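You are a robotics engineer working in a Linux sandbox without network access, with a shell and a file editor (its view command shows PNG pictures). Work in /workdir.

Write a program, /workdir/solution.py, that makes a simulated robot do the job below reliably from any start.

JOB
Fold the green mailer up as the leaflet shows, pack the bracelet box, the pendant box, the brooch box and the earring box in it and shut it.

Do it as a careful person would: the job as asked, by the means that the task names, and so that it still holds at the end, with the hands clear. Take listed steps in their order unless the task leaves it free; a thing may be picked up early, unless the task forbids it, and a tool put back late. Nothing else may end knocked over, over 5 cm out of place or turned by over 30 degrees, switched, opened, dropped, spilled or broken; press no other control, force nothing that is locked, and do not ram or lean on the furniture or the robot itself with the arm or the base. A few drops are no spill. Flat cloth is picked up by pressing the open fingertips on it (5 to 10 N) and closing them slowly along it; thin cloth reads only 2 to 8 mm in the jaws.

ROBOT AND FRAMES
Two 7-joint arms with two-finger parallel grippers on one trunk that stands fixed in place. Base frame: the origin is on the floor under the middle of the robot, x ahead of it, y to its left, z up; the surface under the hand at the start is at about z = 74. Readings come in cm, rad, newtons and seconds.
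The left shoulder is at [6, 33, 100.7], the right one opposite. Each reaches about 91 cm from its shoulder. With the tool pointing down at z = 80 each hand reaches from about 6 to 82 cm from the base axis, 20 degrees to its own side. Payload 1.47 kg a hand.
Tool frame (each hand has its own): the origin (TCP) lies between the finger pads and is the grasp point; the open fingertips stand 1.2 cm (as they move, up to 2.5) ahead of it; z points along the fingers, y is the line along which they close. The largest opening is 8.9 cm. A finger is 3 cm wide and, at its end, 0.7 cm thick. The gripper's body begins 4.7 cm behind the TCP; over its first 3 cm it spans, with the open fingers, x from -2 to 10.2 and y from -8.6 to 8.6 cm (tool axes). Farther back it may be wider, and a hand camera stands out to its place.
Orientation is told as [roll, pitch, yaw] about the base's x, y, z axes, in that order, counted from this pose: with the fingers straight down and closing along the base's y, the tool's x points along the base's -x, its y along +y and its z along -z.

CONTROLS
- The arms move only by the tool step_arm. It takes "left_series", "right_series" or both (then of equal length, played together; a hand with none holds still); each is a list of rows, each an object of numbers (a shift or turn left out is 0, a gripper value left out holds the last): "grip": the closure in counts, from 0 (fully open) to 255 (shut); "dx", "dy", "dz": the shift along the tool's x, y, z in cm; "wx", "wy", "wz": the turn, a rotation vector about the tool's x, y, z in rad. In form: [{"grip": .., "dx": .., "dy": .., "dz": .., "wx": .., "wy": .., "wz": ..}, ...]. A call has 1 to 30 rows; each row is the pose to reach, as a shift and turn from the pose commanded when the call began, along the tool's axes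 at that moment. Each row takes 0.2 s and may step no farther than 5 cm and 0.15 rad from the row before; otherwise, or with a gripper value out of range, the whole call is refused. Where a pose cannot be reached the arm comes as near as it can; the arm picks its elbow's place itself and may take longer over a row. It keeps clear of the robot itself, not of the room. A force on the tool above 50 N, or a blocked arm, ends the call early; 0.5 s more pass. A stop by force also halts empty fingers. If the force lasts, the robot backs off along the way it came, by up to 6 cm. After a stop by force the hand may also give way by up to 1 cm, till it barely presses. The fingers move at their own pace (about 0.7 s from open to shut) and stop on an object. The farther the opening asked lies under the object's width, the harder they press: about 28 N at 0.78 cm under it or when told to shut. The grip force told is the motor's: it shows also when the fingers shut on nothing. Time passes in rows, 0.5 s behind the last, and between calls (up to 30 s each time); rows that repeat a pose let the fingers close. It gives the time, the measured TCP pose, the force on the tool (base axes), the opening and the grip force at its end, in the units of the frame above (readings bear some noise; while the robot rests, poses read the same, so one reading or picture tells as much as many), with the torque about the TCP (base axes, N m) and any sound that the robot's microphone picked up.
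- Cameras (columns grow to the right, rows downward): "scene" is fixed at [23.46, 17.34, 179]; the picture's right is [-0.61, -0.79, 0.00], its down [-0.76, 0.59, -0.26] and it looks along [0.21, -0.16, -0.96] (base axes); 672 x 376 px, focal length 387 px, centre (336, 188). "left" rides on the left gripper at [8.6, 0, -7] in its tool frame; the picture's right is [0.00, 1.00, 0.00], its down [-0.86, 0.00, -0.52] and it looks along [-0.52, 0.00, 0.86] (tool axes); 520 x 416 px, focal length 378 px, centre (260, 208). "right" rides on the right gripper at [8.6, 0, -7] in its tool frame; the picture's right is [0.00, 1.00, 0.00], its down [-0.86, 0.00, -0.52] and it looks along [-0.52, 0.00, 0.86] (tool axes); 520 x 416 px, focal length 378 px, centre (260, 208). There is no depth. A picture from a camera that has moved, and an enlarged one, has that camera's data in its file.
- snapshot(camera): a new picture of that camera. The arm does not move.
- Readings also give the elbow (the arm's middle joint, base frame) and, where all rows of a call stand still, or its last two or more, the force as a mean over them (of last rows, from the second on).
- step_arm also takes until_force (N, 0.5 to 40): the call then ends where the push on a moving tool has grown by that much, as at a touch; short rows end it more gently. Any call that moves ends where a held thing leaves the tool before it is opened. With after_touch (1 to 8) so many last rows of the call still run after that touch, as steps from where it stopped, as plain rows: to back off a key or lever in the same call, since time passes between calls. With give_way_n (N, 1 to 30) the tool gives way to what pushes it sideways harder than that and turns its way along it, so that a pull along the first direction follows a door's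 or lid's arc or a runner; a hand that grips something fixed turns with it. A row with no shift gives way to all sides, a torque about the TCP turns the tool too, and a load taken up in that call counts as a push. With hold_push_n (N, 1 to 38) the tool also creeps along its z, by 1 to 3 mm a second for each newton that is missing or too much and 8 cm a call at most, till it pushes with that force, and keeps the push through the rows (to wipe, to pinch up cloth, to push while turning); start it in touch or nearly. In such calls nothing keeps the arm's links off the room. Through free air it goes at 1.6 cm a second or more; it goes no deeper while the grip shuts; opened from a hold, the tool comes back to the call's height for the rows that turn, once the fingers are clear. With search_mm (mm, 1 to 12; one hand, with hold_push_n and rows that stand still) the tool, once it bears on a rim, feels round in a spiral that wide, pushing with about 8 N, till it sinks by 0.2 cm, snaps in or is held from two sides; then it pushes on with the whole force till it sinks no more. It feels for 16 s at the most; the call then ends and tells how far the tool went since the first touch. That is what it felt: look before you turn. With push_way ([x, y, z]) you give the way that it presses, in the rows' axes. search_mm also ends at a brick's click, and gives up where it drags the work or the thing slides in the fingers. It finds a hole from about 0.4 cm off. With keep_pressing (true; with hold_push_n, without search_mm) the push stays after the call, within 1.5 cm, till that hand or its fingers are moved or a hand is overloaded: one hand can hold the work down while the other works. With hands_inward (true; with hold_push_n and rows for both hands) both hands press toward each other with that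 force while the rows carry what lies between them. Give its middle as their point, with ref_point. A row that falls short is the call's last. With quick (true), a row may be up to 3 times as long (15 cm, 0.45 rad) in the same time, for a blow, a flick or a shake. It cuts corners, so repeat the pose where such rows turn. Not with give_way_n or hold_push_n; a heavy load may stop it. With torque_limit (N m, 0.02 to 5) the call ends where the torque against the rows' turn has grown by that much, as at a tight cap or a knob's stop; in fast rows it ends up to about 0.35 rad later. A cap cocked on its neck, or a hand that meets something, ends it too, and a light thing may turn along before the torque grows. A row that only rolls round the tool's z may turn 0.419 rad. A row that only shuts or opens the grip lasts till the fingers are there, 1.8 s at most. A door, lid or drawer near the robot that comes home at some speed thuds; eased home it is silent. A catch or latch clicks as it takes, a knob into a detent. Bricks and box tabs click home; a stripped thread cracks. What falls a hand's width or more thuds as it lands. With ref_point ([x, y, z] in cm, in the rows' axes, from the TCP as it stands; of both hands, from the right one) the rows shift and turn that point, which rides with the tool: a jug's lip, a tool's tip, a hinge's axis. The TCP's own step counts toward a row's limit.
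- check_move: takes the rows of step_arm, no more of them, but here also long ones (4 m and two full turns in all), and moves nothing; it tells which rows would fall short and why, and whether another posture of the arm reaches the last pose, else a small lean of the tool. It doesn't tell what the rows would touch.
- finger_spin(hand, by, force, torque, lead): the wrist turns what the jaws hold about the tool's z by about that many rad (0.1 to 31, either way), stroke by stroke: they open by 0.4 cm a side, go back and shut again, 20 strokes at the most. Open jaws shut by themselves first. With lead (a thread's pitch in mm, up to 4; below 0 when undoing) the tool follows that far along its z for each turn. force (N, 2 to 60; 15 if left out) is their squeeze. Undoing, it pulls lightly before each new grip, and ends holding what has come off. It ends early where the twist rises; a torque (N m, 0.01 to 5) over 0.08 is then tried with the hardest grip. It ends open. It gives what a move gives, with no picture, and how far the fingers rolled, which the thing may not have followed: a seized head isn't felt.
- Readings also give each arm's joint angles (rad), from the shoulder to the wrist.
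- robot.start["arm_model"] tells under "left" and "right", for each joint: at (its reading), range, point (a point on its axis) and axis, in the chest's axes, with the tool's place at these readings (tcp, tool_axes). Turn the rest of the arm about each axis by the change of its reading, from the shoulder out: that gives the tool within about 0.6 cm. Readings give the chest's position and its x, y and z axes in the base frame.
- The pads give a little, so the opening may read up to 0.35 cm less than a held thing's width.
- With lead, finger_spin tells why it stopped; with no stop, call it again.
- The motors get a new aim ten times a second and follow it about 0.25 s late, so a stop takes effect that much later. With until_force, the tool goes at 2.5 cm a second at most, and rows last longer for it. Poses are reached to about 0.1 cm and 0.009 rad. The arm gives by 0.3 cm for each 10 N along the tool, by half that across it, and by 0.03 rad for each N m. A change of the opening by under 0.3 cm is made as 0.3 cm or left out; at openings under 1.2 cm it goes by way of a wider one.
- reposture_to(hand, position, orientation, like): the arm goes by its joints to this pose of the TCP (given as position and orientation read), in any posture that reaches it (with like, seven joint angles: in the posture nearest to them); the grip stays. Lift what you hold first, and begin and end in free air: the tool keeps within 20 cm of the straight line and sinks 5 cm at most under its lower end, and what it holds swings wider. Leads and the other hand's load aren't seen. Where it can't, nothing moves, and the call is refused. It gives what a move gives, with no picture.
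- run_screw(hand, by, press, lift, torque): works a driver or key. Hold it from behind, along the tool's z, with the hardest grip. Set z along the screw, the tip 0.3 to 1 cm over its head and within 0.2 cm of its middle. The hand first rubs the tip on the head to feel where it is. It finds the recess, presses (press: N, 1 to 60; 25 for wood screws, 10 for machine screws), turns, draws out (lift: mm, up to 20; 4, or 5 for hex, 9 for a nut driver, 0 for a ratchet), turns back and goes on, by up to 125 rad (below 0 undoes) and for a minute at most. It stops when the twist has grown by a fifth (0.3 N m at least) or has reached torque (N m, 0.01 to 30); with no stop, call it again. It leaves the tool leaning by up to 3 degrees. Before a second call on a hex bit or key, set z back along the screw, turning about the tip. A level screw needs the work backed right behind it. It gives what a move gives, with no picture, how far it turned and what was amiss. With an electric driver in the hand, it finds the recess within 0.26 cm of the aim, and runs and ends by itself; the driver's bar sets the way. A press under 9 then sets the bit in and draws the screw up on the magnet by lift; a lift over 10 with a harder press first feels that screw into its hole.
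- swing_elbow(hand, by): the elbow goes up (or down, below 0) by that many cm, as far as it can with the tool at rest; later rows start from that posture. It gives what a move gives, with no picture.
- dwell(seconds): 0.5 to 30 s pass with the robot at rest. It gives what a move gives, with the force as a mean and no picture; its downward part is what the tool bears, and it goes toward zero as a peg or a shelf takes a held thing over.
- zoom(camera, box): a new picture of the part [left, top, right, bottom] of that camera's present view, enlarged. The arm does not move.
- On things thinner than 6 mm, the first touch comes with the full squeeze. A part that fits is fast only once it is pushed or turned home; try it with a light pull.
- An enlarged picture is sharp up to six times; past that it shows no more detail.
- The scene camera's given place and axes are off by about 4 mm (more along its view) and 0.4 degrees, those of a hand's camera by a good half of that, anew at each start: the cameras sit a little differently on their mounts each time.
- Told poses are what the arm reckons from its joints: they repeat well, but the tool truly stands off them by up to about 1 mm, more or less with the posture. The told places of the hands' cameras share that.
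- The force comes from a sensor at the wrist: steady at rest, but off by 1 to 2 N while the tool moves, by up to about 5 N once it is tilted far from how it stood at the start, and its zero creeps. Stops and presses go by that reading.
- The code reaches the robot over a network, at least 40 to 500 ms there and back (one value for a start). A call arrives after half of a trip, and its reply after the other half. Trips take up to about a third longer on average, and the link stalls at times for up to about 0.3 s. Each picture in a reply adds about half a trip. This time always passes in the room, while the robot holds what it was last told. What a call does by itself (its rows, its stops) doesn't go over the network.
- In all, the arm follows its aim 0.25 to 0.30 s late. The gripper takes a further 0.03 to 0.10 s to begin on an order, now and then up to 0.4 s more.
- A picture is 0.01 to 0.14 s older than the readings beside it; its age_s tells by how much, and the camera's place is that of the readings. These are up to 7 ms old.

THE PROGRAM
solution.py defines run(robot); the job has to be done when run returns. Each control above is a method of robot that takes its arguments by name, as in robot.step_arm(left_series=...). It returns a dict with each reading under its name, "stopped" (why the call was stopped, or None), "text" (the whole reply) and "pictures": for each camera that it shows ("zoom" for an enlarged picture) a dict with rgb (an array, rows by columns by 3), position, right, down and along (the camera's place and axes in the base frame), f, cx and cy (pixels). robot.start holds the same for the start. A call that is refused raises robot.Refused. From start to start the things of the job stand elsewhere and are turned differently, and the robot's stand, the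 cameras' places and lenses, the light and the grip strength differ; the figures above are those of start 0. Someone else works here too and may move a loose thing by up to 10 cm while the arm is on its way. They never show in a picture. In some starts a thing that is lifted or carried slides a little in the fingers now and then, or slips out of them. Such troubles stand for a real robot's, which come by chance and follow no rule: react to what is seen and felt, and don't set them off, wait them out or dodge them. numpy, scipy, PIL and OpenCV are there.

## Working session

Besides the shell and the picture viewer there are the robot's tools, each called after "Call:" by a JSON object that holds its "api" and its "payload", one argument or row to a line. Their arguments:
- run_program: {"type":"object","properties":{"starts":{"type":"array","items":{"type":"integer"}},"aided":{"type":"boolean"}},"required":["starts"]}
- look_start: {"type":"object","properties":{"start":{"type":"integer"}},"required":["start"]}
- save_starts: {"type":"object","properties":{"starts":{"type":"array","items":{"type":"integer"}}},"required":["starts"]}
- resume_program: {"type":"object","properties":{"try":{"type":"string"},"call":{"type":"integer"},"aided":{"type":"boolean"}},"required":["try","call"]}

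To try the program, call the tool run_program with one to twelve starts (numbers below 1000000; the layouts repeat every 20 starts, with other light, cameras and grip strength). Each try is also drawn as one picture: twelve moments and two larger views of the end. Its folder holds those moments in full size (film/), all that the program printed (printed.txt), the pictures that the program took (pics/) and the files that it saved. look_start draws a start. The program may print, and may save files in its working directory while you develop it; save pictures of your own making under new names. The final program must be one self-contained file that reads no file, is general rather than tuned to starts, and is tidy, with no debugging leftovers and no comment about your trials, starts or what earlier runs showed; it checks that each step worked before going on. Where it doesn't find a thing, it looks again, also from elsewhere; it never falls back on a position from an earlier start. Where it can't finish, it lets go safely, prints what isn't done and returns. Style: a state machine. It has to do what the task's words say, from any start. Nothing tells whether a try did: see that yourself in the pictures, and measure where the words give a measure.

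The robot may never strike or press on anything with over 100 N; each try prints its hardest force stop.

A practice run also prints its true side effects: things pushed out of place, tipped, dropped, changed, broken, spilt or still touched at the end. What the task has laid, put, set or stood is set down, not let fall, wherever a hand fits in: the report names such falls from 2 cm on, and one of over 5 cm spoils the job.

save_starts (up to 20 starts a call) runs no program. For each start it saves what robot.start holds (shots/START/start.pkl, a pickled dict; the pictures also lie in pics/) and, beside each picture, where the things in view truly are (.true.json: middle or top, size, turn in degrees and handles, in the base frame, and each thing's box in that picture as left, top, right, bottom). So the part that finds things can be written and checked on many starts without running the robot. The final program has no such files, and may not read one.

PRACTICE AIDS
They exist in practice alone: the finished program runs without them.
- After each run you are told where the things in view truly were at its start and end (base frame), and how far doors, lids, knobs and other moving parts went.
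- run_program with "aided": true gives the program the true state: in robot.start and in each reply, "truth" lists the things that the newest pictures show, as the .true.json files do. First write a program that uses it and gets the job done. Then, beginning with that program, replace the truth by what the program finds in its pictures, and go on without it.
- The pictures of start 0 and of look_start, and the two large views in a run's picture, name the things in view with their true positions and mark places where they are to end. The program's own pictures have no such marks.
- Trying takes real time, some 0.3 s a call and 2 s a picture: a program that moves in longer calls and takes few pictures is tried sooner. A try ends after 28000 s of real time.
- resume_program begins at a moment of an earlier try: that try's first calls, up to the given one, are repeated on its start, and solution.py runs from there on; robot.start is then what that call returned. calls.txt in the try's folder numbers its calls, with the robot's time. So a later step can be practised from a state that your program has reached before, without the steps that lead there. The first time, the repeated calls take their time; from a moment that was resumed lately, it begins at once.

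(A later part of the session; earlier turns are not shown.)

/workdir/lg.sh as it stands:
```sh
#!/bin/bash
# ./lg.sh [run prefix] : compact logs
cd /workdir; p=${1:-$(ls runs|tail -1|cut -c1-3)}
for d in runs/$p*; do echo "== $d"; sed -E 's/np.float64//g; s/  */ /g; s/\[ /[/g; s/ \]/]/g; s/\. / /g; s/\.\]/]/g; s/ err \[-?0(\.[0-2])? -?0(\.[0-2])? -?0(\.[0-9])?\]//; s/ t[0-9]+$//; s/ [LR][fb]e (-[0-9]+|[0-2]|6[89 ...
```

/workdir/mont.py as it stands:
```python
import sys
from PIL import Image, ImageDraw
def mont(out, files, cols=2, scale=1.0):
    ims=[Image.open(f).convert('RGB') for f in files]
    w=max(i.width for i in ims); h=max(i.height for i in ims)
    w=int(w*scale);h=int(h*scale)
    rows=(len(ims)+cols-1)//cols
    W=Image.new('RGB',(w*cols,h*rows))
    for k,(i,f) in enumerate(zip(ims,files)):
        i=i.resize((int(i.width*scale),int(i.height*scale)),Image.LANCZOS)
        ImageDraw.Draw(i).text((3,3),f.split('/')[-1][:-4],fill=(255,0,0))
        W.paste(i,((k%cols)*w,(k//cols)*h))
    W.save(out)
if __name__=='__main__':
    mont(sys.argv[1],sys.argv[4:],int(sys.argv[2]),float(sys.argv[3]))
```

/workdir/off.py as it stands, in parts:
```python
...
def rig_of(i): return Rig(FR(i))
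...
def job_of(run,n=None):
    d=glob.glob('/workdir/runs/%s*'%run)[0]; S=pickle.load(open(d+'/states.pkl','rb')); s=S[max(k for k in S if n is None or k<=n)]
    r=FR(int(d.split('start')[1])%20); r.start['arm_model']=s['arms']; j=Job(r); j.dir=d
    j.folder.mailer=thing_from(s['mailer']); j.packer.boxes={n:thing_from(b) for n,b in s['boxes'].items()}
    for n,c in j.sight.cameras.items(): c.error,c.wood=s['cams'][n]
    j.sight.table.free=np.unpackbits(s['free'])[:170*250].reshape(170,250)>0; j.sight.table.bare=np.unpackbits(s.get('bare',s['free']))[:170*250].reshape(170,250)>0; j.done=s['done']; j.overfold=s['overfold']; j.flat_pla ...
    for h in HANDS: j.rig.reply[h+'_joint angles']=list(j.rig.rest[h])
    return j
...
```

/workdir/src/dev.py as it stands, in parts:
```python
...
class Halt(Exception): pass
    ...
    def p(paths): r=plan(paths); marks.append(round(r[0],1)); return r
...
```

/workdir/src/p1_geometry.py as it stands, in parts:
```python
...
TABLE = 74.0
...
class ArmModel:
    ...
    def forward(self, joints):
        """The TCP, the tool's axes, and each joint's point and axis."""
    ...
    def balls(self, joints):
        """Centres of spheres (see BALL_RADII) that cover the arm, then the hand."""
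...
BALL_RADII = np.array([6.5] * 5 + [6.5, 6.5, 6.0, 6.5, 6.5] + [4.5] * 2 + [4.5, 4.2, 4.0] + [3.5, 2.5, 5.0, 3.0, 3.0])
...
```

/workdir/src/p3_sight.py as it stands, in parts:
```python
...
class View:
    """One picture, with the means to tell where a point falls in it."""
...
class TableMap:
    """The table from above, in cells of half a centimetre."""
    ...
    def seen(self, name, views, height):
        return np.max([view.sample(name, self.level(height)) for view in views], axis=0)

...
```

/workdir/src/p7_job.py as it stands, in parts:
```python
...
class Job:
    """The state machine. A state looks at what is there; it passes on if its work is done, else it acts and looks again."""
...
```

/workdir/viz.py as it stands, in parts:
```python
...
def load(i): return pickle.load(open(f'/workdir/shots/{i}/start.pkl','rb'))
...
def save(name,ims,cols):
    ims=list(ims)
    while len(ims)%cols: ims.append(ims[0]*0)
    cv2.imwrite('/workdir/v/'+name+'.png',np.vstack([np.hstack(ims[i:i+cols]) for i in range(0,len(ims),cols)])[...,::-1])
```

```bash
cd /workdir && cat src/p3_sight.py
```

```text
# ----------------------------------------------------------------------------- seeing

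# Colours are told as log(red / green), log(blue / green) and log(green), each less that of the table's wood.
# Each entry is a colour and how far a pixel may lie from it.
COLOURS = {
    "wood": ((0.0, 0.0, -0.15), (0.07, 0.085, 0.65)),
    "bracelet box": ((-0.12, 0.30, -1.65), (0.22, 0.26, 0.9)),
    "pendant box": ((-0.08, 0.15, -0.1), (0.09, 0.09, 0.8)),
    "brooch box": ((0.26, 0.88, -1.2), (0.25, 0.42, 1.0)),
    "earring box": ((0.28, 0.37, -0.5), (0.18, 0.2, 0.9)),
}
LENS_PRIOR = {"scene": np.repeat((0.4, 0.007), 3), "left": np.repeat((0.2, 0.0035), 3), "right": np.repeat((0.2, 0.0035), 3)}
PIXEL_WEIGHT = 0.2


class Camera:
    """What is learnt about one camera: its error of place and aim, and how it shows wood."""

    def __init__(self, name):
        self.name, self.error, self.wood = name, np.zeros(6), None

    def wood_in(self, colours):
        guess, reach = (vec(0.15, -0.3), 0.13) if self.wood is None else (self.wood[:2], 0.05)
        for _ in range(3):
            wood = colours[(np.abs(colours[..., :2] - guess) < reach).all(2) & (colours[..., 2] > 4.2)]
            if len(wood) < 3000:
                return vec(*guess, 5.0) if self.wood is None else self.wood
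            guess, reach = np.median(wood[:, :2], 0), 0.06
        self.wood = vec(*guess, np.median(wood[:, 2]))
        return self.wood


class View:
    """One picture, with the means to tell where a point falls in it."""

    def __init__(self, camera, picture, rig):
        self.camera, self.place = camera, np.array(picture["position"], float)
        self.axes = np.column_stack([picture[k] for k in ("right", "down", "along")])
        self.f, self.centre = float(picture["f"]), vec(picture["cx"], picture["cy"]) - 0.5
        light = np.log(cv2.GaussianBlur(np.asarray(picture["rgb"], np.float32), (0, 0), 0.7) + 6)
        colours = np.dstack([light[..., 0] - light[..., 1], light[..., 2] - light[..., 1], light[..., 1]])
        self.colours = (colours - camera.wood_in(colours)).astype(np.float32)
        self.shares, self.levels = {}, {}
        self.clear = 1 - cv2.dilate(self.robot_mask(rig), np.ones((7, 7))).astype(np.float32)

    def robot_mask(self, rig):
        mask = np.zeros(self.colours.shape[:2], np.uint8)
        for hand, arm in rig.arms.items():
            pose = rig.pose(hand)
            for corners in pose.p + HandShape.at(pose.grip).corners @ pose.axes.T:
                if ((corners - self.place) @ self.axes[:, 2]).min() > 2:
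                    cv2.fillConvexPoly(mask, cv2.convexHull(self.project(corners).astype(np.int32)), 1)
            for centre, radius in zip(arm.balls(rig.joints(hand))[:ARM_BALLS], BALL_RADII):
                depth = (centre - self.place) @ self.axes[:, 2]
                if depth > 2 * radius:
                    cv2.circle(mask, tuple(map(int, self.project(centre))), int(self.f * radius / depth), 1, -1)
        return mask

    def share(self, name):
        """For each pixel, from 0 to 1, how much it looks like a thing."""
        if name not in self.shares:
            if name == "mailer":
                share = (-self.colours[..., 0] - 0.45 * np.maximum(self.colours[..., 1], 0) - 0.04) / 0.36
            else:
                colour, reach = COLOURS[name]
                share = 1.75 - 1.25 * np.linalg.norm((self.colours - colour) / reach, axis=2)
            self.shares[name] = np.clip(share, 0, 1).astype(np.float32)
        return self.shares[name]

    def eye(self):
        return self.place + self.axes @ self.camera.error[:3]

    def project(self, points):
        local = (points - self.eye()) @ self.axes @ from_rotvec(self.camera.error[3:])
        return np.clip(self.centre + self.f * local[..., :2] / np.maximum(local[..., 2:], 0.1), -9000, 9000)

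    def at(self, image, points):
        """The values of an image at a grid of points of the room; 0 outside of it."""
        return cv2.remap(image, self.project(points).astype(np.float32), None, cv2.INTER_LINEAR)

    def sample(self, name, points):
        """How much a grid of points looks like a thing; 0 where it is not in sight."""
        return self.at(self.share(name) * self.clear, points)

    def shrunk(self, image, shrink):
        size = (self.clear.shape[1] // shrink, self.clear.shape[0] // shrink)
        return cv2.GaussianBlur(cv2.resize(image, size, interpolation=cv2.INTER_AREA), (0, 0), 1.0)

    def level(self, name, shrink):
        """What is seen of a thing, and each pixel's weight: little where something else may hide it."""
        if (name, shrink) not in self.levels:
            other = (np.max([self.share(n) for n in (name, "wood", "mailer")], axis=0) < 0.2).astype(np.uint8)
            other = cv2.dilate(cv2.morphologyEx(other, cv2.MORPH_OPEN, np.ones((7, 7))), np.ones((5, 5)))
            trust = self.clear * (1 - 0.7 * other.astype(np.float32))
            self.levels[name, shrink] = self.shrunk(self.share(name), shrink), self.shrunk(trust, shrink)
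        return self.levels[name, shrink]

    def drawn(self, sheets, shrink):
        """A thing's outline as this view would show it."""
        canvas, eye = np.zeros(2 * (np.array(self.clear.shape) // shrink), np.uint8), self.eye()
        scale = vec(*canvas.shape[::-1]) / self.clear.shape[::-1]
        for rim, half in sheets:
            pixels = (self.project(rim + half * np.sign((eye - rim[0]) @ half)) + 0.5) * scale - 0.5
            cv2.fillPoly(canvas, [np.round(pixels * 16).astype(np.int32)], 255, cv2.LINE_AA, 4)
        return self.shrunk(canvas.astype(np.float32) / 255, shrink)

    def misfit(self, name, sheets, shrink):
        """A thing as it would look, less what is seen. An even swelling of the outline does not count."""
        seen, trust = self.level(name, shrink)
        drawn = sure = self.drawn(sheets, shrink)
        if name in BOX_SIZES:  # only its top is sure to show in its colour
            sure = self.drawn(sheets[:1], shrink)
            drawn = np.clip(seen, sure, drawn)
        misfit, rim = ((drawn - seen) * trust).ravel(), (sure * (1 - sure) * trust).ravel()
        return misfit - rim * np.clip(rim @ misfit / (rim @ rim + 1e-3), -1.5, 1.5)


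def misfit_of(thing, views, shrink=4):
    sheets = thing.sheets()
    return sum(float(np.square(view.misfit(thing.name, sheets, shrink)).sum()) for view in views)


def likeness(thing, views):
    """From 0 to 1: how much shows in the thing's colour of a box's top, or of the mailer around what it may hold."""
    filled, whole = 0.0, 3.0
    for view in views:
        seen, trust = view.level(thing.name, 2)
        drawn = view.drawn(thing.sheets()[:1 if thing.name in BOX_SIZES else None], 2)
        if thing.name not in BOX_SIZES:
            trust = trust * (1 - view.drawn(thing.block(vec(10, 12), 3.7), 2))
        filled, whole = filled + float((np.minimum(drawn, seen) * trust).sum()), whole + float((drawn * trust).sum())
    return filled / whole


def fit(thing, views, creases=(), cameras=(), shrinks=(4, 2, 1)):
    """Fits a thing's place, the angles of some creases and the errors of some cameras to the views."""
    own = 3 + len(creases)
    first = np.concatenate([(*thing.origin[:2], thing.yaw), [thing.folds[c] for c in creases], np.zeros(6 * len(cameras))])
    values = np.concatenate([first[:own], *[camera.error for camera in cameras]])
    spread = np.concatenate([(5, 5, 20), [25] * len(creases), *[LENS_PRIOR[camera.name] for camera in cameras]])
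    steps = np.concatenate([(0.06, 0.06, 0.25 if thing.folds else 1.2), [1.0] * len(creases),
                            *[np.repeat((0.06, 0.0015), 3)] * len(cameras)])

    def made(values):
        for k, camera in enumerate(cameras):
            camera.error = values[own + 6 * k:own + 6 * k + 6]
        return thing.placed(*values[:3], zip(creases, values[3:own]))

    def misfit(view, values, sheets):
        made(values)
        return view.misfit(thing.name, sheets, shrink) * PIXEL_WEIGHT

    for shrink in shrinks:
        nudges = np.diag(steps * shrink)
        for _ in range(8):
            normal, slope, sheets = np.diag(spread ** -2.0), (values - first) / spread ** 2, made(values).sheets()
            nudged = {(k, way): made(values + way * nudges[k]).sheets() for k in range(own) for way in (1, -1)}
            for view in views:
                used = list(range(own))
                if view.camera in cameras:
                    used += list(own + 6 * cameras.index(view.camera) + np.arange(6))
                change = np.array([sum(misfit(view, values + way * nudges[k], nudged.get((k, way), sheets))
                                       * float(way / 2 / nudges[k, k]) for way in (1, -1)) for k in used])
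                normal[np.ix_(used, used)] += change @ change.T
                slope[used] += change @ misfit(view, values, sheets)
            move = -np.linalg.solve(normal, slope)
            values = values + move
            if np.abs(move / steps).max() < 0.3 * shrink:
                break
    return made(values)


def search_creases(mailer, views, groups):
    """Folds each group of creases all the way round and keeps the angle that looks best; in doubt, the one it had."""
    for group in groups:
        was = mailer.folds[group[0]]
        others = [mailer.folded(dict.fromkeys(group, angle)) for angle in range(-48 if group[0] in EARS else 0, 103, 6)]
        mailer = min([mailer, *others], key=lambda other: misfit_of(other, views) + abs(other.folds[group[0]] - was) / 30)
    return mailer


def search_place(thing, views):
    """Walks a thing in ever smaller steps toward where it looks best."""
    least = misfit_of(thing, views, 8)
    for step in (6, 3, 1.5):
        while True:
            others = [thing.placed(*(vec(*thing.origin[:2], thing.yaw) + way * (step, step, 3 * step)))
                      for way in np.vstack([np.eye(3), -np.eye(3)])]
            misfits = [misfit_of(other, views, 8) for other in others]
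            if min(misfits) >= least:
                break
            least, thing = min(misfits), others[int(np.argmin(misfits))]
    return thing


class TableMap:
    """The table from above, in cells of half a centimetre."""

    PITCH, CORNER, SHAPE = 0.5, vec(10, -65), (170, 250)

    def __init__(self):
        self.cells = self.CORNER + self.PITCH * np.stack(np.indices(self.SHAPE), -1)
        self.bare = self.free = np.zeros(self.SHAPE, bool)

    def level(self, height):
        return np.dstack([self.cells, np.full(self.SHAPE, height)])

    def seen(self, name, views, height):
        return np.max([view.sample(name, self.level(height)) for view in views], axis=0)

    def note(self, views, things):
        """Marks as free where a view shows bare wood or a thing of the job, unless most views show something else."""
        sheets, points = [sheet for thing in things for sheet in thing.sheets()], self.level(TABLE + 1.2)
        other, seen = np.zeros(self.SHAPE), np.zeros(self.SHAPE)
        for view in views:
            sure = view.clear * (cv2.dilate(view.drawn(sheets, 1), np.ones((5, 5))) < 0.05)
            other, seen = other + view.at(sure * (1 - view.share("wood")), points), seen + view.at(sure, points)
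        wood = ndimage.binary_opening(self.seen("wood", views, TABLE) > 0.5)
        self.bare = ndimage.binary_closing(wood | self.under(things, 1.5))
        self.free = self.bare & ~ndimage.binary_opening(other > 0.55 * np.maximum(seen, 1), np.ones((1, 2)))

    def tall(self):
        """The cells that may hold something tall: wide patches that are not bare, away from the front edge."""
        wide = self.room(self.room(~self.bare) < 5) <= 5
        return wide & (self.cells[..., 0] > self.free_stretch(14)[0] + 12)

    def under(self, things, margin):
        """The cells under some things and within a margin of them."""
        return self.room(~self.cover([rim for thing in things for rim, _ in thing.sheets()])) <= margin

    def room(self, cells):
        """How far each of some cells lies from the nearest other one."""
        return ndimage.distance_transform_edt(cells) * self.PITCH

    def at(self, cells, points):
        index = np.clip(np.round((points[:, :2] - self.CORNER) / self.PITCH).astype(int), 0, np.array(self.SHAPE) - 1)
        return cells[tuple(index.T)]

    def free_stretch(self, half_width):
        """From which x to which the table is free straight ahead of the robot."""
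        rows, _ = ndimage.label(self.bare[:, np.abs(self.cells[0, :, 1]) <= half_width].mean(1) > 0.93)
        xs = self.cells[rows == 1 + np.bincount(rows, minlength=2)[1:].argmax(), 0, 0]
        if not len(xs):
            raise Trouble("there is no free room on the table")
        return xs[0], xs[-1]

    def cover(self, rims, corner=None, shape=None):
        """The cells under some polygons."""
        cells = np.zeros(shape or self.SHAPE, np.uint8)
        for rim in rims:
            pixels = (np.asarray(rim)[:, :2] - (self.CORNER if corner is None else corner)) / self.PITCH
            cv2.fillPoly(cells, [np.round(pixels[:, ::-1] * 16).astype(np.int32)], 1, cv2.LINE_8, 4)
        return cells > 0

    def find(self, thing, views, yaws):
        """A flat thing where its outline is best filled with its colour and lined with the ground; or None."""
        height = thing.origin[2] + thing.height
        ground = np.max([self.seen(name, views, height) for name in {"wood", "mailer"} - {thing.name}], axis=0)
        evidence, best = self.seen(thing.name, views, height) - ground, (0.45, None)
        for yaw in yaws:
            rims = [sheet[0] for sheet in thing.placed(0, 0, yaw).sheets()]
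            reach = int(np.abs(np.vstack(rims)[:, :2]).max() / self.PITCH) + 6
            inside = self.cover(rims, -self.PITCH * vec(reach, reach), (2 * reach + 1,) * 2)
            core, ring = ndimage.binary_erosion(inside), ndimage.binary_dilation(inside, iterations=3) & ~inside
            marks = np.minimum(*[cv2.filter2D(evidence * sign, -1, (part / part.sum()).astype(np.float32),
                                              borderType=cv2.BORDER_CONSTANT) for sign, part in ((1, core), (-1, ring))])
            if marks.max() > best[0]:
                best = marks.max(), thing.placed(*self.cells[np.unravel_index(marks.argmax(), self.SHAPE)], yaw)
        return best[1]


class Sight:
    """Finds the things of the job in the cameras' pictures."""

    # Places (x, y) and rolls of the left hand from which it looks about; the right hand's are their mirror images.
    OUTLOOKS = ((50, 24, 180), (44, 24, 0), (56, 32, 0), (42, 38, 180), (54, 14, 0))

    def __init__(self, rig):
        self.rig, self.table = rig, TableMap()
        self.cameras = {name: Camera(name) for name in LENS_PRIOR}
        self.latest, self.latest_reply = {}, None

    def views(self, *names):
        """The cameras' views; a picture is only taken anew once the robot has moved."""
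        if self.latest_reply is not self.rig.reply:
            self.latest, self.latest_reply = {}, self.rig.reply
        for name in sorted(set(names or self.cameras) - set(self.latest)):
            self.latest[name] = View(self.cameras[name], self.rig.picture(name), self.rig)
        return [self.latest[name] for name in names or self.cameras]

    def views_from(self, outlook, hands=HANDS):
        views, (x, y, roll) = [], outlook
        for hand in hands:
            courses = self.rig.courses(hand, [Pose((x, y * SIDE[hand], TABLE + 34), rot_z(roll) @ TOOL_DOWN, OPEN)])
            if courses and max(course.mark for course in courses) > -0.3:
                self.rig.reposture(hand, max(courses, key=lambda course: course.mark).start)
                views += self.views(hand)
                self.rig.reposture(hand, self.rig.rest[hand])
        return views

    def survey(self, outlooks):
        """Finds the flat mailer, learns the cameras' errors from it and maps the free table."""
        for camera in self.cameras.values():
            camera.error = np.zeros(6)
        views = sum(map(self.views_from, self.OUTLOOKS[:outlooks]), []) + self.views()
        blank = self.table.find(Mailer(0, 0, 0), views, range(-180, 180, 6))
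        if blank is None:
            raise Trouble("the flat mailer is not to be seen")
        blank = fit(fit(blank, views, shrinks=(4, 2)), views, cameras=list(self.cameras.values()), shrinks=(2, 1))
        if likeness(blank, views) < 0.92:
            raise Trouble("the pictures do not agree on where the mailer lies")
        boxes = {name: self.box_in(name, views) for name in BOX_SIZES}
        self.table.note(views, [blank, *filter(None, boxes.values())])
        return blank, boxes

    def box_in(self, name, views):
        box = self.table.find(Box(name), views, range(0, 180, 10))
        return box and fit(box, [view for view in views if likeness(box, [view]) > 0.4], shrinks=(2, 1))

    def find_box(self, name):
        """Looks for a box from where the hands are, then from elsewhere."""
        views = self.views()
        box = self.box_in(name, views)
        for outlook in self.OUTLOOKS:
            if box is None:
                views += self.views_from(outlook)
                box = self.box_in(name, views)
        if box is None:
            raise Trouble(f"the {name} is not to be seen")
        return box

    def find_mailer(self, guess, groups, from_above=False):
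        """The mailer, with the angles of some groups of creases measured anew."""
        views = self.views_from((guess.origin[0] - 3, -guess.origin[1], 0), ["right"]) if from_above else []
        views, creases = views + self.views(), list(dict.fromkeys(itertools.chain(*groups)))
        for outlook in (None, *self.OUTLOOKS[:2]):
            views += self.views_from(outlook) if outlook else []
            fits = [fit(search_creases(start, views, groups), views, creases) for start in {guess, search_place(guess, views)}]
            mailer = min(fits, key=lambda other: misfit_of(other, views))
            if likeness(mailer, views) > 0.84:
                return mailer
        raise Trouble("the mailer does not look as it should")

    def confirm(self, mailer, busy):
        """Makes sure, while one hand is busy, that the mailer still lies where it was seen."""
        found = fit(mailer, self.views("scene", HAND[-SIDE[busy]]), shrinks=(8, 4))
        if np.linalg.norm(found.origin - mailer.origin) > 0.7 or abs(found.yaw - mailer.yaw) > 2.5:
            raise Trouble("the mailer has moved")

    def in_tray(self, name, mailer):
        """Whether a box shows inside the tray."""
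        grid = np.stack(np.meshgrid(np.arange(-5.25, 5.5, 0.5), np.arange(-8.25, 8.5, 0.5), [2.8]), -1)[:, :, 0]
        return max(view.sample(name, mailer.world(grid)).sum() for view in self.views()) / 4 > 0.4 * math.prod(BOX_SIZES[name])
```

```bash
cd /workdir && ls shots/2/pics; python3 mont.py v/a.png 2 0.9 shots/2/pics/*scene.png shots/3/pics/*scene.png shots/0/pics/*scene.png shots/4/pics/*scene.png; cat > t19.py <<'E'
exec(open('off.py').read())
import re
def arm_log(d):
    txt=open(d+'/texts.txt').read().split('\n# ')
    for t in txt:
        m=re.search(r'left_joint angles: (\[.*\])',t); r=re.search(r'right_joint angles: (\[.*\])',t)
        if m: yield int(re.search(r'\d+',t).group()),np.array(eval(m.group(1))),np.array(eval(r.group(1))),'blocked' in t
for s in (0,1,2,3,4,5,7,8):
    j=job_of('075_start%d'%s); arm=j.rig.arms['left']; out=[]
    for n,q,_,b in arm_log(j.dir):
        B=arm.balls(q); e=B[:,1]+BALL_RADII; k=e.argmax(); out.append((round(e[k],1),n,k,B[k].round(0),b))
    out2=sorted(out,key=lambda o:-o[0])
    print(s,[(float(o[0]),o[1],int(o[2]),o[3].tolist()) for o in out2[:3]])
    for o in [o for o in out if o[4]][:1]: print('  blocked',o, [ (float(p[0]),p[1],p[3].tolist()) for p in out if o[1]-5<=p[1]<o[1]])
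E
python3 t19.py
```

```text
000_left.json
000_left.png
000_left.true.json
000_right.json
000_right.png
000_right.true.json
000_scene.json
000_scene.png
000_scene.true.json
0 [(51.2, 435, 12, [44.0, 47.0, 97.0]), (51.2, 436, 12, [45.0, 47.0, 111.0]), (49.6, 431, 12, [54.0, 45.0, 111.0])]
1 [(51.2, 438, 12, [44.0, 47.0, 97.0]), (51.2, 439, 12, [44.0, 47.0, 111.0]), (49.7, 435, 12, [53.0, 45.0, 100.0])]
2 [(51.6, 153, 12, [43.0, 47.0, 103.0]), (51.6, 154, 12, [43.0, 47.0, 120.0]), (51.6, 174, 12, [43.0, 47.0, 102.0])]
  blocked (np.float64(46.2), 150, np.int64(12), array([43., 42., 98.]), True) [(45.3, 145, [33.0, 41.0, 120.0]), (45.3, 146, [33.0, 41.0, 98.0]), (44.2, 147, [15.0, 38.0, 128.0]), (43.9, 148, [17.0, 37.0, 128.0]), (46.2, 149, [42.0, 42.0, 97.0])]
3 [(53.1, 81, 4, [-6.0, 47.0, 123.0]), (52.0, 186, 12, [43.0, 47.0, 120.0]), (51.9, 185, 12, [43.0, 47.0, 102.0])]
  blocked (np.float64(46.4), 161, np.int64(12), array([43., 42., 98.]), True) [(45.0, 156, [33.0, 41.0, 120.0]), (45.1, 157, [33.0, 41.0, 98.0]), (44.0, 158, [16.0, 38.0, 128.0]), (43.7, 159, [17.0, 37.0, 128.0]), (46.5, 160, [42.0, 42.0, 97.0])]
4 [(49.3, 97, 4, [-14.0, 43.0, 120.0]), (49.2, 134, 4, [-3.0, 43.0, 127.0]), (48.6, 244, 4, [18.0, 42.0, 126.0])]
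5 [(51.7, 81, 4, [-2.0, 45.0, 126.0]), (48.5, 215, 4, [18.0, 42.0, 126.0]), (48.3, 220, 4, [25.0, 42.0, 122.0])]
7 [(49.2, 111, 4, [-7.0, 43.0, 125.0]), (48.6, 246, 4, [18.0, 42.0, 126.0]), (48.6, 300, 4, [25.0, 42.0, 121.0])]
8 [(49.8, 68, 4, [-0.0, 43.0, 127.0]), (49.2, 91, 4, [-1.0, 43.0, 127.0]), (48.6, 241, 4, [18.0, 42.0, 126.0])]
```

View /workdir/v/a.png

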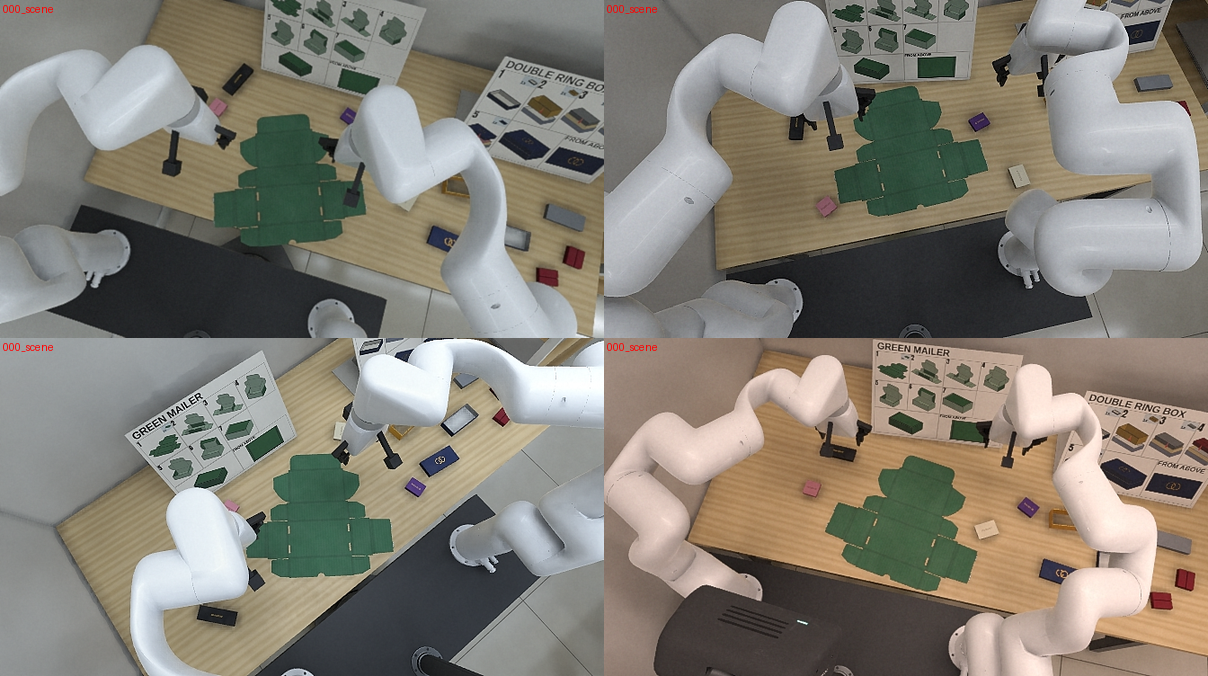

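```bash
cd /workdir && cat > t20.py <<'E'
exec(open('t19.py').read().split('for s in (0,1')[0])
import json
for s in range(20):
    T={}
    for f in glob.glob('shots/%d/pics/*.true.json'%s):
        d=json.load(open(f)); d=d if isinstance(d,list) else d.get('things',d)
        for t in d: T[t['name']]=t
    j=Job(FR(s)); V=[View(j.sight.cameras[c],j.robot.start['pictures'][c],j.rig) for c in ('scene','left','right')]
    TableMap.SHAPE=(170,320); tb=TableMap(); w=ndimage.binary_opening(tb.seen('wood',V,TABLE)>0.5,iterations=2)
    lab,n=ndimage.label(w); big=np.isin(lab,1+np.nonzero(np.bincount(lab.ravel())[1:]>300)[0])
    ys=[tb.cells[i][big[i]][:,1].max() for i in range(170) if big[i].any()]
    print(s,'edge',np.percentile(ys,[50,75,90]),[(k.split()[-1],T[k].get('centre',T[k].get('middle'))[:2]) for k in ('gold box neck','mailer leaflet','green mailer') if k in T])
TableMap.SHAPE=(170,250)
j=job_of('075_start2'); arm=j.rig.arms['left']
for n,q,_,b in arm_log(j.dir):
    if n in (149,150,151,152,153,154): print(n,q,(arm.balls(q)[:,1]+BALL_RADII)[3:15].round(0), arm.forward(q)[2][4:7].round(0).tolist())
E
python3 t20.py
```

```text
0 edge [63.5 63.5 63.5] [('mailer', [35.7, 1.6])]
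1 edge [62.5 67.5 68.5] [('mailer', [36.1, 9.5])]
2 edge [42.  46.5 48.9] [('mailer', [34.1, -12.5])]
3 edge [41.75 45.62 48.  ] [('neck', [48.0, -60.0]), ('mailer', [35.1, -8.5])]
4 edge [42.25 48.5  53.5 ] [('mailer', [31.3, -7.6])]
5 edge [42. 54. 54.] [('mailer', [42.2, -2.5])]
6 edge [52.  55.  57.5] [('mailer', [39.0, 2.3])]
7 edge [40.75 48.88 51.5 ] [('mailer', [37.6, -14.8])]
8 edge [74.5 75.  75. ] [('neck', [63.0, -35.0]), ('mailer', [44.8, 7.7])]
9 edge [63.5 63.5 63.5] [('mailer', [39.4, -6.5])]
10 edge [50.25 56.5  58.  ] [('mailer', [36.4, 3.4])]
11 edge [61.25 69.5  69.5 ] [('mailer', [42.0, 9.4])]
12 edge [39.5 58.  58.5] [('mailer', [45.5, -8.3])]
13 edge [46.5  51.38 55.  ] [('mailer', [43.3, -3.0])]
14 edge [42.  46.5 49. ] [('mailer', [34.7, -9.2])]
15 edge [57.5  57.5  58.25] [('mailer', [56.6, 4.3])]
16 edge [37.75 53.5  53.5 ] [('mailer', [40.7, -4.4])]
17 edge [39.   44.75 48.3 ] [('mailer', [43.1, -6.3])]
18 edge [53.  53.  53.5] [('mailer', [40.9, 2.6])]
19 edge [57.5 59.  59.5] [('mailer', [39.5, 4.3])]
149 [-0.57  0.25  0.54  2.53  1.11  0.86  2.11] [41. 43. 44. 43. 42. 42. 41. 37. 40. 46. 41. 36.] [[38.0, 34.0, 99.0], [38.0, 34.0, 99.0], [41.0, 31.0, 88.0]]
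150 [-0.56  0.26  0.53  2.5   1.09  0.85  2.12] [41. 43. 44. 43. 42. 42. 41. 37. 40. 46. 41. 37.] [[39.0, 34.0, 100.0], [39.0, 34.0, 100.0], [43.0, 31.0, 89.0]]
151 [-0.56  0.25  0.53  2.5   1.09  0.87  2.13] [41. 43. 43. 43. 42. 42. 41. 37. 40. 46. 41. 36.] [[38.0, 34.0, 100.0], [38.0, 34.0, 100.0], [42.0, 31.0, 89.0]]
152 [-0.56  0.24  0.53  2.51  1.08  0.87  2.13] [41. 43. 43. 43. 42. 42. 41. 37. 40. 46. 41. 37.] [[38.0, 34.0, 100.0], [38.0, 34.0, 100.0], [42.0, 31.0, 89.0]]
153 [-0.65  0.11  0.44  2.48  0.94  1.07  2.2 ] [40. 41. 42. 43. 44. 45. 46. 43. 46. 52. 47. 42.] [[38.0, 40.0, 104.0], [38.0, 40.0, 104.0], [43.0, 36.0, 94.0]]
154 [-0.66 -0.26  0.36  2.32  0.88  1.52  2.49] [37. 35. 36. 39. 40. 43. 45. 43. 48. 52. 47. 42.] [[37.0, 41.0, 120.0], [37.0, 41.0, 120.0], [43.0, 36.0, 111.0]]
```

```bash
cd /workdir && python3 -c "
from PIL import Image
i=Image.open('runs/075_start2/film.png'); print(i.size); i.thumbnail((1300,1300)); i.save('v/a.png')"; awk '/^# 150/,/^# 151/' runs/075_start2/texts.txt | grep -v 'chest' | cut -c1-250; for s in 0 4 7; do grep -h -A14 "^# $(grep -h ' l 21 ' runs/075_start$s/trace.txt | head -1 | awk '{print substr($1,2)-1}') " runs/075_start$s/texts.txt | grep 'left_joint\|left_pos'; done
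```

```text
(1280, 1000)
# 150 step_arm time_s: 335.2
left_position: [42.28, 19.57, 79.08]
left_orientation: [-0.864, -0.017, -0.038]
left_ft_force: [-0.1, -1.2, 0.3]
left_torque: [0.11, 0.04, 0.02]
left_gripper_width: 0.0
left_grip_force: 17.0
left_joint angles: [-0.564, 0.26, 0.532, 2.501, 1.091, 0.853, 2.124]
left_elbow: [17.48, 37.1, 127.92]
right_position: [42.31, -3.42, 76.78]
right_orientation: [0.257, -0.07, -0.022]
right_ft_force: [-1.2, -1.6, 4.2]
right_torque: [0.01, 0.16, 0.04]
right_gripper_width: 0.0
right_grip_force: 16.9
right_joint angles: [0.342, 0.3, 0.319, 2.428, 0.297, 0.225, -2.772]
right_elbow: [18.1, -26.91, 127.21]
left joints allow a turn about the tool's z of: [6.283, -0.873]
the left forearm leant on something, up to 61 N
hardest press of base, trunk or arm so far: 58 N
stops so far: 1
stopped in row 3 (left hand): the arm was blocked (forearm on something outside); the commanded pose is now the measured one
# 151 step_arm time_s: 336.4
left_position: [41.72, 19.96, 78.7]
left_joint angles: [-0.546, 0.251, 0.503, 2.524, 1.127, 0.855, 2.115]
left_position: [41.57, 19.84, 78.63]
left_joint angles: [-0.546, 0.251, 0.506, 2.529, 1.133, 0.852, 2.115]
left_position: [39.83, 19.92, 78.76]
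left_joint angles: [-0.614, 0.216, 0.562, 2.578, 1.129, 0.864, 2.093]
```

View /workdir/v/a.png

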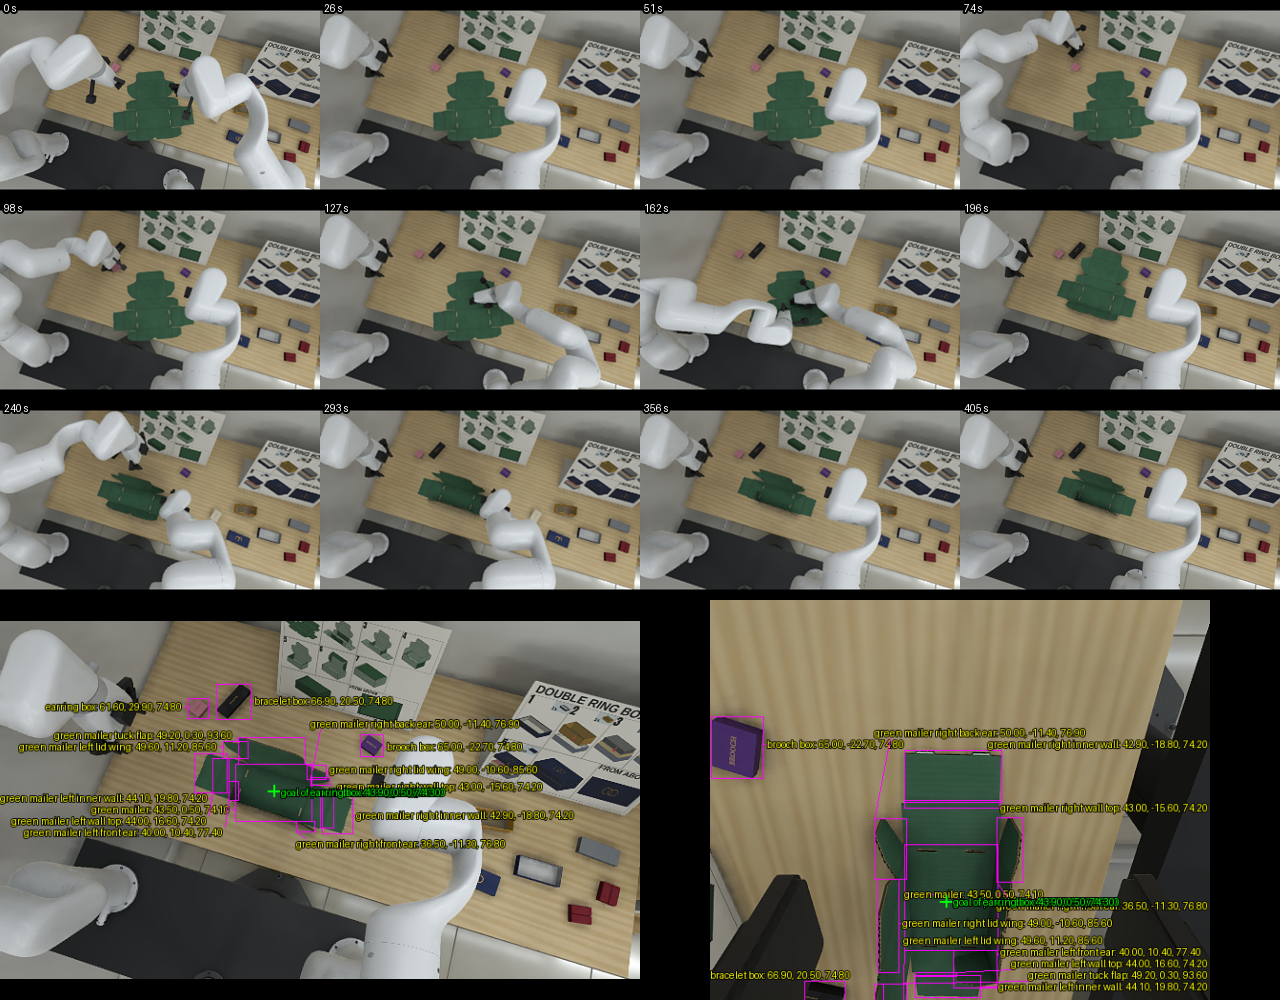

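```bash
cd /workdir && awk '/^# 148/,/^# 157/' runs/075_start2/texts.txt | grep -v 'chest\|right_\|torque\|grip\|allow\|elbow' | cut -c1-150; grep -l "leant on" runs/075*/texts.txt runs/066*/texts.txt; grep -h "hardest press" runs/075*/texts.txt | sort | uniq -c
```

```text
# 148 step_arm time_s: 331.7
left_position: [41.01, 8.41, 76.69]
left_orientation: [-0.876, -0.003, -0.03]
left_ft_force: [0.6, -0.7, 0.3]
left_joint angles: [-0.393, 0.407, 0.709, 2.473, 1.384, 0.602, 2.079]
hardest press of base, trunk or arm so far: 34 N
# 149 step_arm time_s: 334.0
left_position: [41.02, 19.35, 78.7]
left_orientation: [-0.876, -0.002, -0.038]
left_ft_force: [-0.1, -1.3, 0.1]
left_joint angles: [-0.572, 0.253, 0.538, 2.532, 1.107, 0.86, 2.108]
the left forearm leant on something, up to 25 N
hardest press of base, trunk or arm so far: 34 N
# 150 step_arm time_s: 335.2
left_position: [42.28, 19.57, 79.08]
left_orientation: [-0.864, -0.017, -0.038]
left_ft_force: [-0.1, -1.2, 0.3]
left_joint angles: [-0.564, 0.26, 0.532, 2.501, 1.091, 0.853, 2.124]
the left forearm leant on something, up to 61 N
hardest press of base, trunk or arm so far: 58 N
stops so far: 1
stopped in row 3 (left hand): the arm was blocked (forearm on something outside); the commanded pose is now the measured one
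# 151 step_arm time_s: 336.4
left_position: [42.05, 19.45, 79.22]
left_orientation: [-0.869, -0.012, -0.047]
left_ft_force: [0.0, -1.2, 0.2]
left_joint angles: [-0.562, 0.253, 0.532, 2.505, 1.086, 0.866, 2.129]
the left forearm leant on something, up to 39 N
hardest press of base, trunk or arm so far: 58 N
stops so far: 2
stopped in row 2 (left hand): the arm was blocked (forearm on something outside); the commanded pose is now the measured one
# 152 step_arm time_s: 337.6
left_position: [42.03, 19.68, 79.41]
left_orientation: [-0.869, -0.012, -0.044]
left_ft_force: [0.0, -1.3, 0.2]
left_joint angles: [-0.565, 0.244, 0.531, 2.506, 1.084, 0.871, 2.133]
the left forearm leant on something, up to 17 N
hardest press of base, trunk or arm so far: 58 N
stops so far: 3
stopped in row 2 (left hand): the arm was blocked; the commanded pose is now the measured one
# 153 step_arm time_s: 339.6
left_position: [42.21, 25.01, 83.89]
left_orientation: [-0.868, -0.014, -0.045]
left_ft_force: [-0.1, -1.2, 0.3]
left_joint angles: [-0.651, 0.11, 0.443, 2.48, 0.939, 1.073, 2.196]
hardest press of base, trunk or arm so far: 58 N
stops so far: 3
# 154 step_arm time_s: 343.1
left_position: [42.25, 25.03, 100.97]
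left_orientation: [-0.87, -0.012, -0.051]
left_ft_force: [-0.2, -1.2, 0.1]
left_joint angles: [-0.66, -0.255, 0.356, 2.321, 0.881, 1.518, 2.491]
hardest press of base, trunk or arm so far: 58 N
stops so far: 3
# 155 reposture_to time_s: 345.2
left_position: [42.04, 29.03, 103.01]
left_orientation: [0.004, -0.002, -1.571]
left_ft_force: [-0.1, -0.6, -0.1]
left_joint angles: [0.021, -0.398, 0.073, 2.25, 0.031, 1.285, 1.651]
hardest press of base, trunk or arm so far: 58 N
stops so far: 3
# 156 step_arm time_s: 347.1
left_position: [42.03, 29.01, 102.98]
left_orientation: [0.004, -0.004, -1.569]
left_ft_force: [-0.1, -0.6, -0.2]
left_joint angles: [0.019, -0.398, 0.075, 2.25, 0.033, 1.286, 1.653]
hardest press of base, trunk or arm so far: 58 N
stops so far: 3
# 157 step_arm time_s: 349.7
runs/075_start2/texts.txt
runs/075_start3/texts.txt
    109 hardest press of base, trunk or arm so far: 34 N
      1 hardest press of base, trunk or arm so far: 44 N
    131 hardest press of base, trunk or arm so far: 45 N
      8 hardest press of base, trunk or arm so far: 48 N
     25 hardest press of base, trunk or arm so far: 58 N
```

```bash
cd /workdir && cat > t21.py <<'E'
exec(open('off.py').read())
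import re
WALL={0:64,1:69,2:49,3:49,4:54,5:54,6:59,7:54,8:74,9:64,10:59,11:69,12:59,13:54,14:49,15:59,16:54,17:49,18:54,19:59}
arm=rig_of(0).arms['left']
def feats(q):
    tcp,tool,P,A=arm.forward(q)
    return P,A,tcp,tool
seen=set(); free={}
for f in sorted(glob.glob('runs/*/texts.txt')):
    s=int(f.split('start')[1].split('/')[0])%20
    for t in open(f).read().split('\n# '):
        m=re.search(r'left_joint angles: (\[.*\])',t)
        if not m: continue
        q=np.array(eval(m.group(1))); P,A,tcp,tool=feats(q)
        l=re.search(r'the (\w+) ([\w ]+) leant on something, up to (\d+)',t)
        if l:
            key=(s,*q.round(1))
            if key in seen: continue
            seen.add(key); print(f[5:17],re.search(r'\d+ \w{4}',t).group(),WALL[s],l.groups(),'elb',P[3].round(0),'ax4',A[3].round(2),'wr',P[5].round(0),'tcp',tcp.round(0),'z',tool[:,2].round(1),'B' if 'blocked' in t else '')
        else:
            free.setdefault(s,[]).append(max((P[3]+A[3]*k*8)[1]+4 for k in (1,-1)))
print({s:(round(float(max(v)),1),WALL[s]) for s,v in free.items()})
P,A,tcp,tool=feats(rig_of(0).rest['left']); print(P.round(1),A.round(2),tcp)
E
python3 t21.py
```

```text
Traceback (most recent call last):
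  File "/workdir/t21.py", line 19, in <module>
    seen.add(key); print(f[5:17],re.search(r'\d+ \w{4}',t).group(),WALL[s],l.groups(),'elb',P[3].round(0),'ax4',A[3].round(2),'wr',P[5].round(0),'tcp',tcp.round(0),'z',tool[:,2].round(1),'B' if 'blocked' in t else '')
                                 ^^^^^^^^^^^^^^^^^^^^^^^^^^^^^^^
AttributeError: 'NoneType' object has no attribute 'group'
```

```bash
cd /workdir && sed -i "s/re.search(r'\\\\d+ \\\\w{4}',t).group()/t[:8].replace('\\\\n',' ')/" t21.py && python3 t21.py | sed 's/  */ /g; s/\. / /g'
```

```text
040_start13/ time_s: 54 ('left', 'forearm', '34') elb [ 4 33 130.] ax4 [0.61 0.79 0.05] wr [ 31 12 123.] tcp [ 39 2 101.] z [ 0.1 -0.2 -1 ] B
061_start37/ time_s: 49 ('left', 'forearm', '18') elb [ 7 36 130.] ax4 [ 0.49 0.87 -0.1 ] wr [ 38 18 126.] tcp [ 44 14 101.] z [ 0 0 -1.] 
075_start2/t 11 repos 49 ('left', 'forearm', '34') elb [ 4 38 130.] ax4 [ 0.33 0.94 -0.13] wr [ 37 27 133.] tcp [ 44 24 108.] z [-0 0 -1.] 
075_start2/t 13 repos 49 ('left', 'forearm', '30') elb [ -1 33 130.] ax4 [0.09 1 0.03] wr [ 34 30 128.] tcp [ 42 29 103.] z [ 0 -0 -1.] 
075_start2/t 149 step 49 ('left', 'forearm', '25') elb [ 17 37 128.] ax4 [-0.05 0.99 -0.13] wr [38 34 99.] tcp [41 19 79.] z [-0 -0.8 -0.6] 
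075_start2/t 152 step 49 ('left', 'forearm', '17') elb [ 17 37 128.] ax4 [-0.05 0.99 -0.12] wr [ 38 34 100.] tcp [42 20 79.] z [-0 -0.8 -0.6] B
075_start2/t 172 step 49 ('left', 'forearm', '21') elb [ 18 37 128.] ax4 [-0.02 0.99 -0.14] wr [38 34 99.] tcp [42 19 78.] z [-0 -0.8 -0.6] B
075_start2/t 174 step 49 ('left', 'forearm', '18') elb [ 14 36 129.] ax4 [-0.21 0.98 -0.05] wr [ 38 40 104.] tcp [42 25 84.] z [-0 -0.8 -0.6] 
075_start3/t 11 repos 49 ('left', 'forearm', '44') elb [ 4 38 130.] ax4 [ 0.32 0.94 -0.13] wr [ 37 27 133.] tcp [ 44 24 108.] z [ 0 0 -1.] 
075_start3/t 13 repos 49 ('left', 'forearm', '45') elb [ -1 32 130.] ax4 [0.08 1 0.04] wr [ 34 30 128.] tcp [ 42 29 103.] z [ 0 -0 -1.] 
075_start3/t 81 step_ 49 ('left', 'forearm', '43') elb [ -6 42 126.] ax4 [0.89 0.35 0.28] wr [ 9 11 121.] tcp [ 23 3 101.] z [ 0.5 0 -0.8] 
075_start3/t 160 step 49 ('left', 'forearm', '9') elb [ 17 37 128.] ax4 [-0.05 0.99 -0.12] wr [ 38 35 100.] tcp [42 20 79.] z [-0 -0.8 -0.6] 
075_start3/t 161 step 49 ('left', 'forearm', '46') elb [ 18 37 128.] ax4 [-0.05 0.99 -0.13] wr [ 39 34 100.] tcp [43 20 79.] z [-0 -0.8 -0.6] B
075_start3/t 162 step 49 ('left', 'forearm', '34') elb [ 17 37 128.] ax4 [-0.05 0.99 -0.12] wr [ 38 35 100.] tcp [42 20 79.] z [-0 -0.8 -0.6] B
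{13: (54.7, 54), 6: (52.6, 59), 0: (51.8, 64), 10: (49.6, 59), 15: (48.6, 59), 1: (50.6, 69), 4: (50.7, 54), 9: (50.6, 64), 2: (48.2, 49), 3: (48.0, 49), 5: (50.6, 54), 7: (50.9, 54), 8: (50.7, 74)}
[[ 6 33 100.7]
 [ 6 33 100.7]
 [ -5.3 33.4 127.7]
 [ -0.5 32.9 129.7]
 [ 34.4 29.7 127.7]
 [ 34.4 29.7 127.7]
 [ 42 29 118 ]] [[ 0 0 -1 ]
 [ 0.04 1 0 ]
 [ 0.39 -0.02 -0.92]
 [ 0.09 1 0.02]
 [-0.96 0.08 0.28]
 [ 0.09 1 -0 ]
 [-0 0 1 ]] [ 42 29 103.]
```

```bash
cd /workdir; for s in 4 5 8; do ./lg.sh 075_start$s | grep '^PACK' | cut -c1-330; done; ./lg.sh 075_start7 | grep '^CLEAR #[0-9][0-9] \|^LEFT\|^LOOSEN' | cut -c1-200
```

```text
PACK #300 [44 0.1 0] li 0(0) marks -inf put pendant box False [40 -32] [-3.93 -32.55 0.8] 30 put pendant box None [40 -32] [-1.53 -20.45 0.8] 30
PACK #313 [44 0 0] li 0(0) in False marks -1.1 put pendant box False [42 -20] [-1.5 -20.43 0.8] 30 put pendant box None [42 -20] [1.59 -31.93 0.8] 30
PACK #329 [44 0.1 0.1] li 0(0) in False marks -1.7 put pendant box False [45 -32] [1.55 -31.96 0.8] 30 put pendant box None [45 -32] [-3.44 -21.55 0.8] 30
PACK #345 [44 0 0.1] li 0(0) in False SHORT #356 ar as the arm can: row 1 (row 1: the arm can't take that pose from this posture; short by 0.7 cm and 0.0 rad) !! ('an arm fell short of its way') #356 SHORT #359 ar as the arm can: row 2 (row 2: the arm can't take that pose from this posture; short by 1.1 cm and 0.0 rad)
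PACK #362 [44 0 0.1] li 0(0) in False !! ('the pendant box is not properly in the fingers') #372 SHORT #374 ar as the arm can: row 2 (row 2: the arm can't take that pose from this posture; short by 1.1 cm and 0.0 rad)
PACK #272 [43.9 -0 -0.3] li 0(-1) put pendant box True [62 -26] [2.07 -0.05 1.1] 0
PACK #289 [44 -0 -0.3] li 0(-1) in True
PACK #292 [44 -0 -0.3] li 0(-1) !! ('the box meets something on its way down') #305
PACK #311 [44.1 -0.1 -0.4] li 0(-1) in False !! ('the box meets something on its way down') #327
PACK #333 [44.2 -0.1 -0.4] li 0(-1) in False !! ('the box meets something on its way down') #350
PACK #356 [44.2 -0.1 -0.4] li 0(-1) in False !! ('the box meets something on its way down') #373
PACK #299 [43.9 -0 0.3] li 0(-1) marks -inf put pendant box False [63 -19] [18.59 -18.98 0.8] -26 put pendant box None [63 -19] [-2.53 -23.39 0.8] -26
PACK #312 [43.9 -0 0.3] li 0(-1) in False marks -inf put pendant box False [42 -23] [-2.55 -23.37 0.8] -26 put pendant box None [42 -23] [9.46 -21.03 0.8] -26
PACK #328 [43.9 -0 0.2] li 0(-1) in False put pendant box False [84 27] [9.51 -21.03 0.8] -26 !! ('no hand can shift the pendant box') #331
PACK #331 [43.9 -0 0.3] li 0(-1) put pendant box False [84 27] [9.49 -21.04 0.8] -26 !! ('no hand can shift the pendant box') #334
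PACK #334 [43.9 -0 0.3] li 0(-1) put pendant box False [84 27] [9.48 -21.05 0.8] -26 !! ('no hand can shift the pendant box') #337
PACK #337 [43.9 0 0.3] li 0(-1) put pendant box False [84 27] [9.49 -21.05 0.8] -26 !! ('no hand can shift the pendant box') #340
CLEAR #19 [37.4 -14.8 13.1] !! ('the bracelet box is not properly in the fingers') #26
CLEAR #30 [37.4 -14.8 13.1] put bracelet box None [59 12] [36.41 27.87 0.8] -26
CLEAR #46 [37.4 -14.8 13.1] put pendant box None [60 -28] [20.76 -20.55 0.8] -4
CLEAR #62 [37.4 -14.8 13.1] put earring box None [56 23] [33.43 37.68 0.8] 31
CLEAR #78 [37.4 -14.8 13.1]
LOOSEN #213 [41.9 0.1 -1] ba 83(83) fr 81(80) Ro -2(1) Rt 1(-0) Ri 1(0)
LOOSEN #233 [41.9 0.1 -1.2] ba 82(81) fr 80(79) Ro 40(40) Rt 4(1) Ri 0(1)
LEFT_WALL #236 [41.9 0.1 -1.2] ba 82(81) fr 80(79) Lo -2(1) Lt 1(-0) Li 1(-0) Ro 40(40) STOP #252 stopped in row 4 (left hand): the force on the tool passed its limit at 60 N (the readings !! ('stoppe
LEFT_WALL #260 [44.2 -12.5 -1] ba 84(85) fr 83(83) Lo 56 Lt 29 Li 28 Ro 31(31) STOP #277 stopped in row 4 (left hand): the force on the tool passed its limit at 59 N (the readings !! ('stopped in row 
LEFT_WALL #284 [44.3 -12.2 -1.5] ba 84(85) fr 84(83) Lo 57 Lt 29 Li 28 Ro 30(31) STOP #301 stopped in row 4 (left hand): the force on the tool passed its limit at 59 N (the readings !! ('stopped in ro
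LEFT_WALL #308 [44.3 -12.2 -1.5] ba 84(85) fr 83(82) Lo 56 Lt 30 Li 31 Ro 31(31) !! ('the fingers read 5.28 cm on the side wall') #327
```

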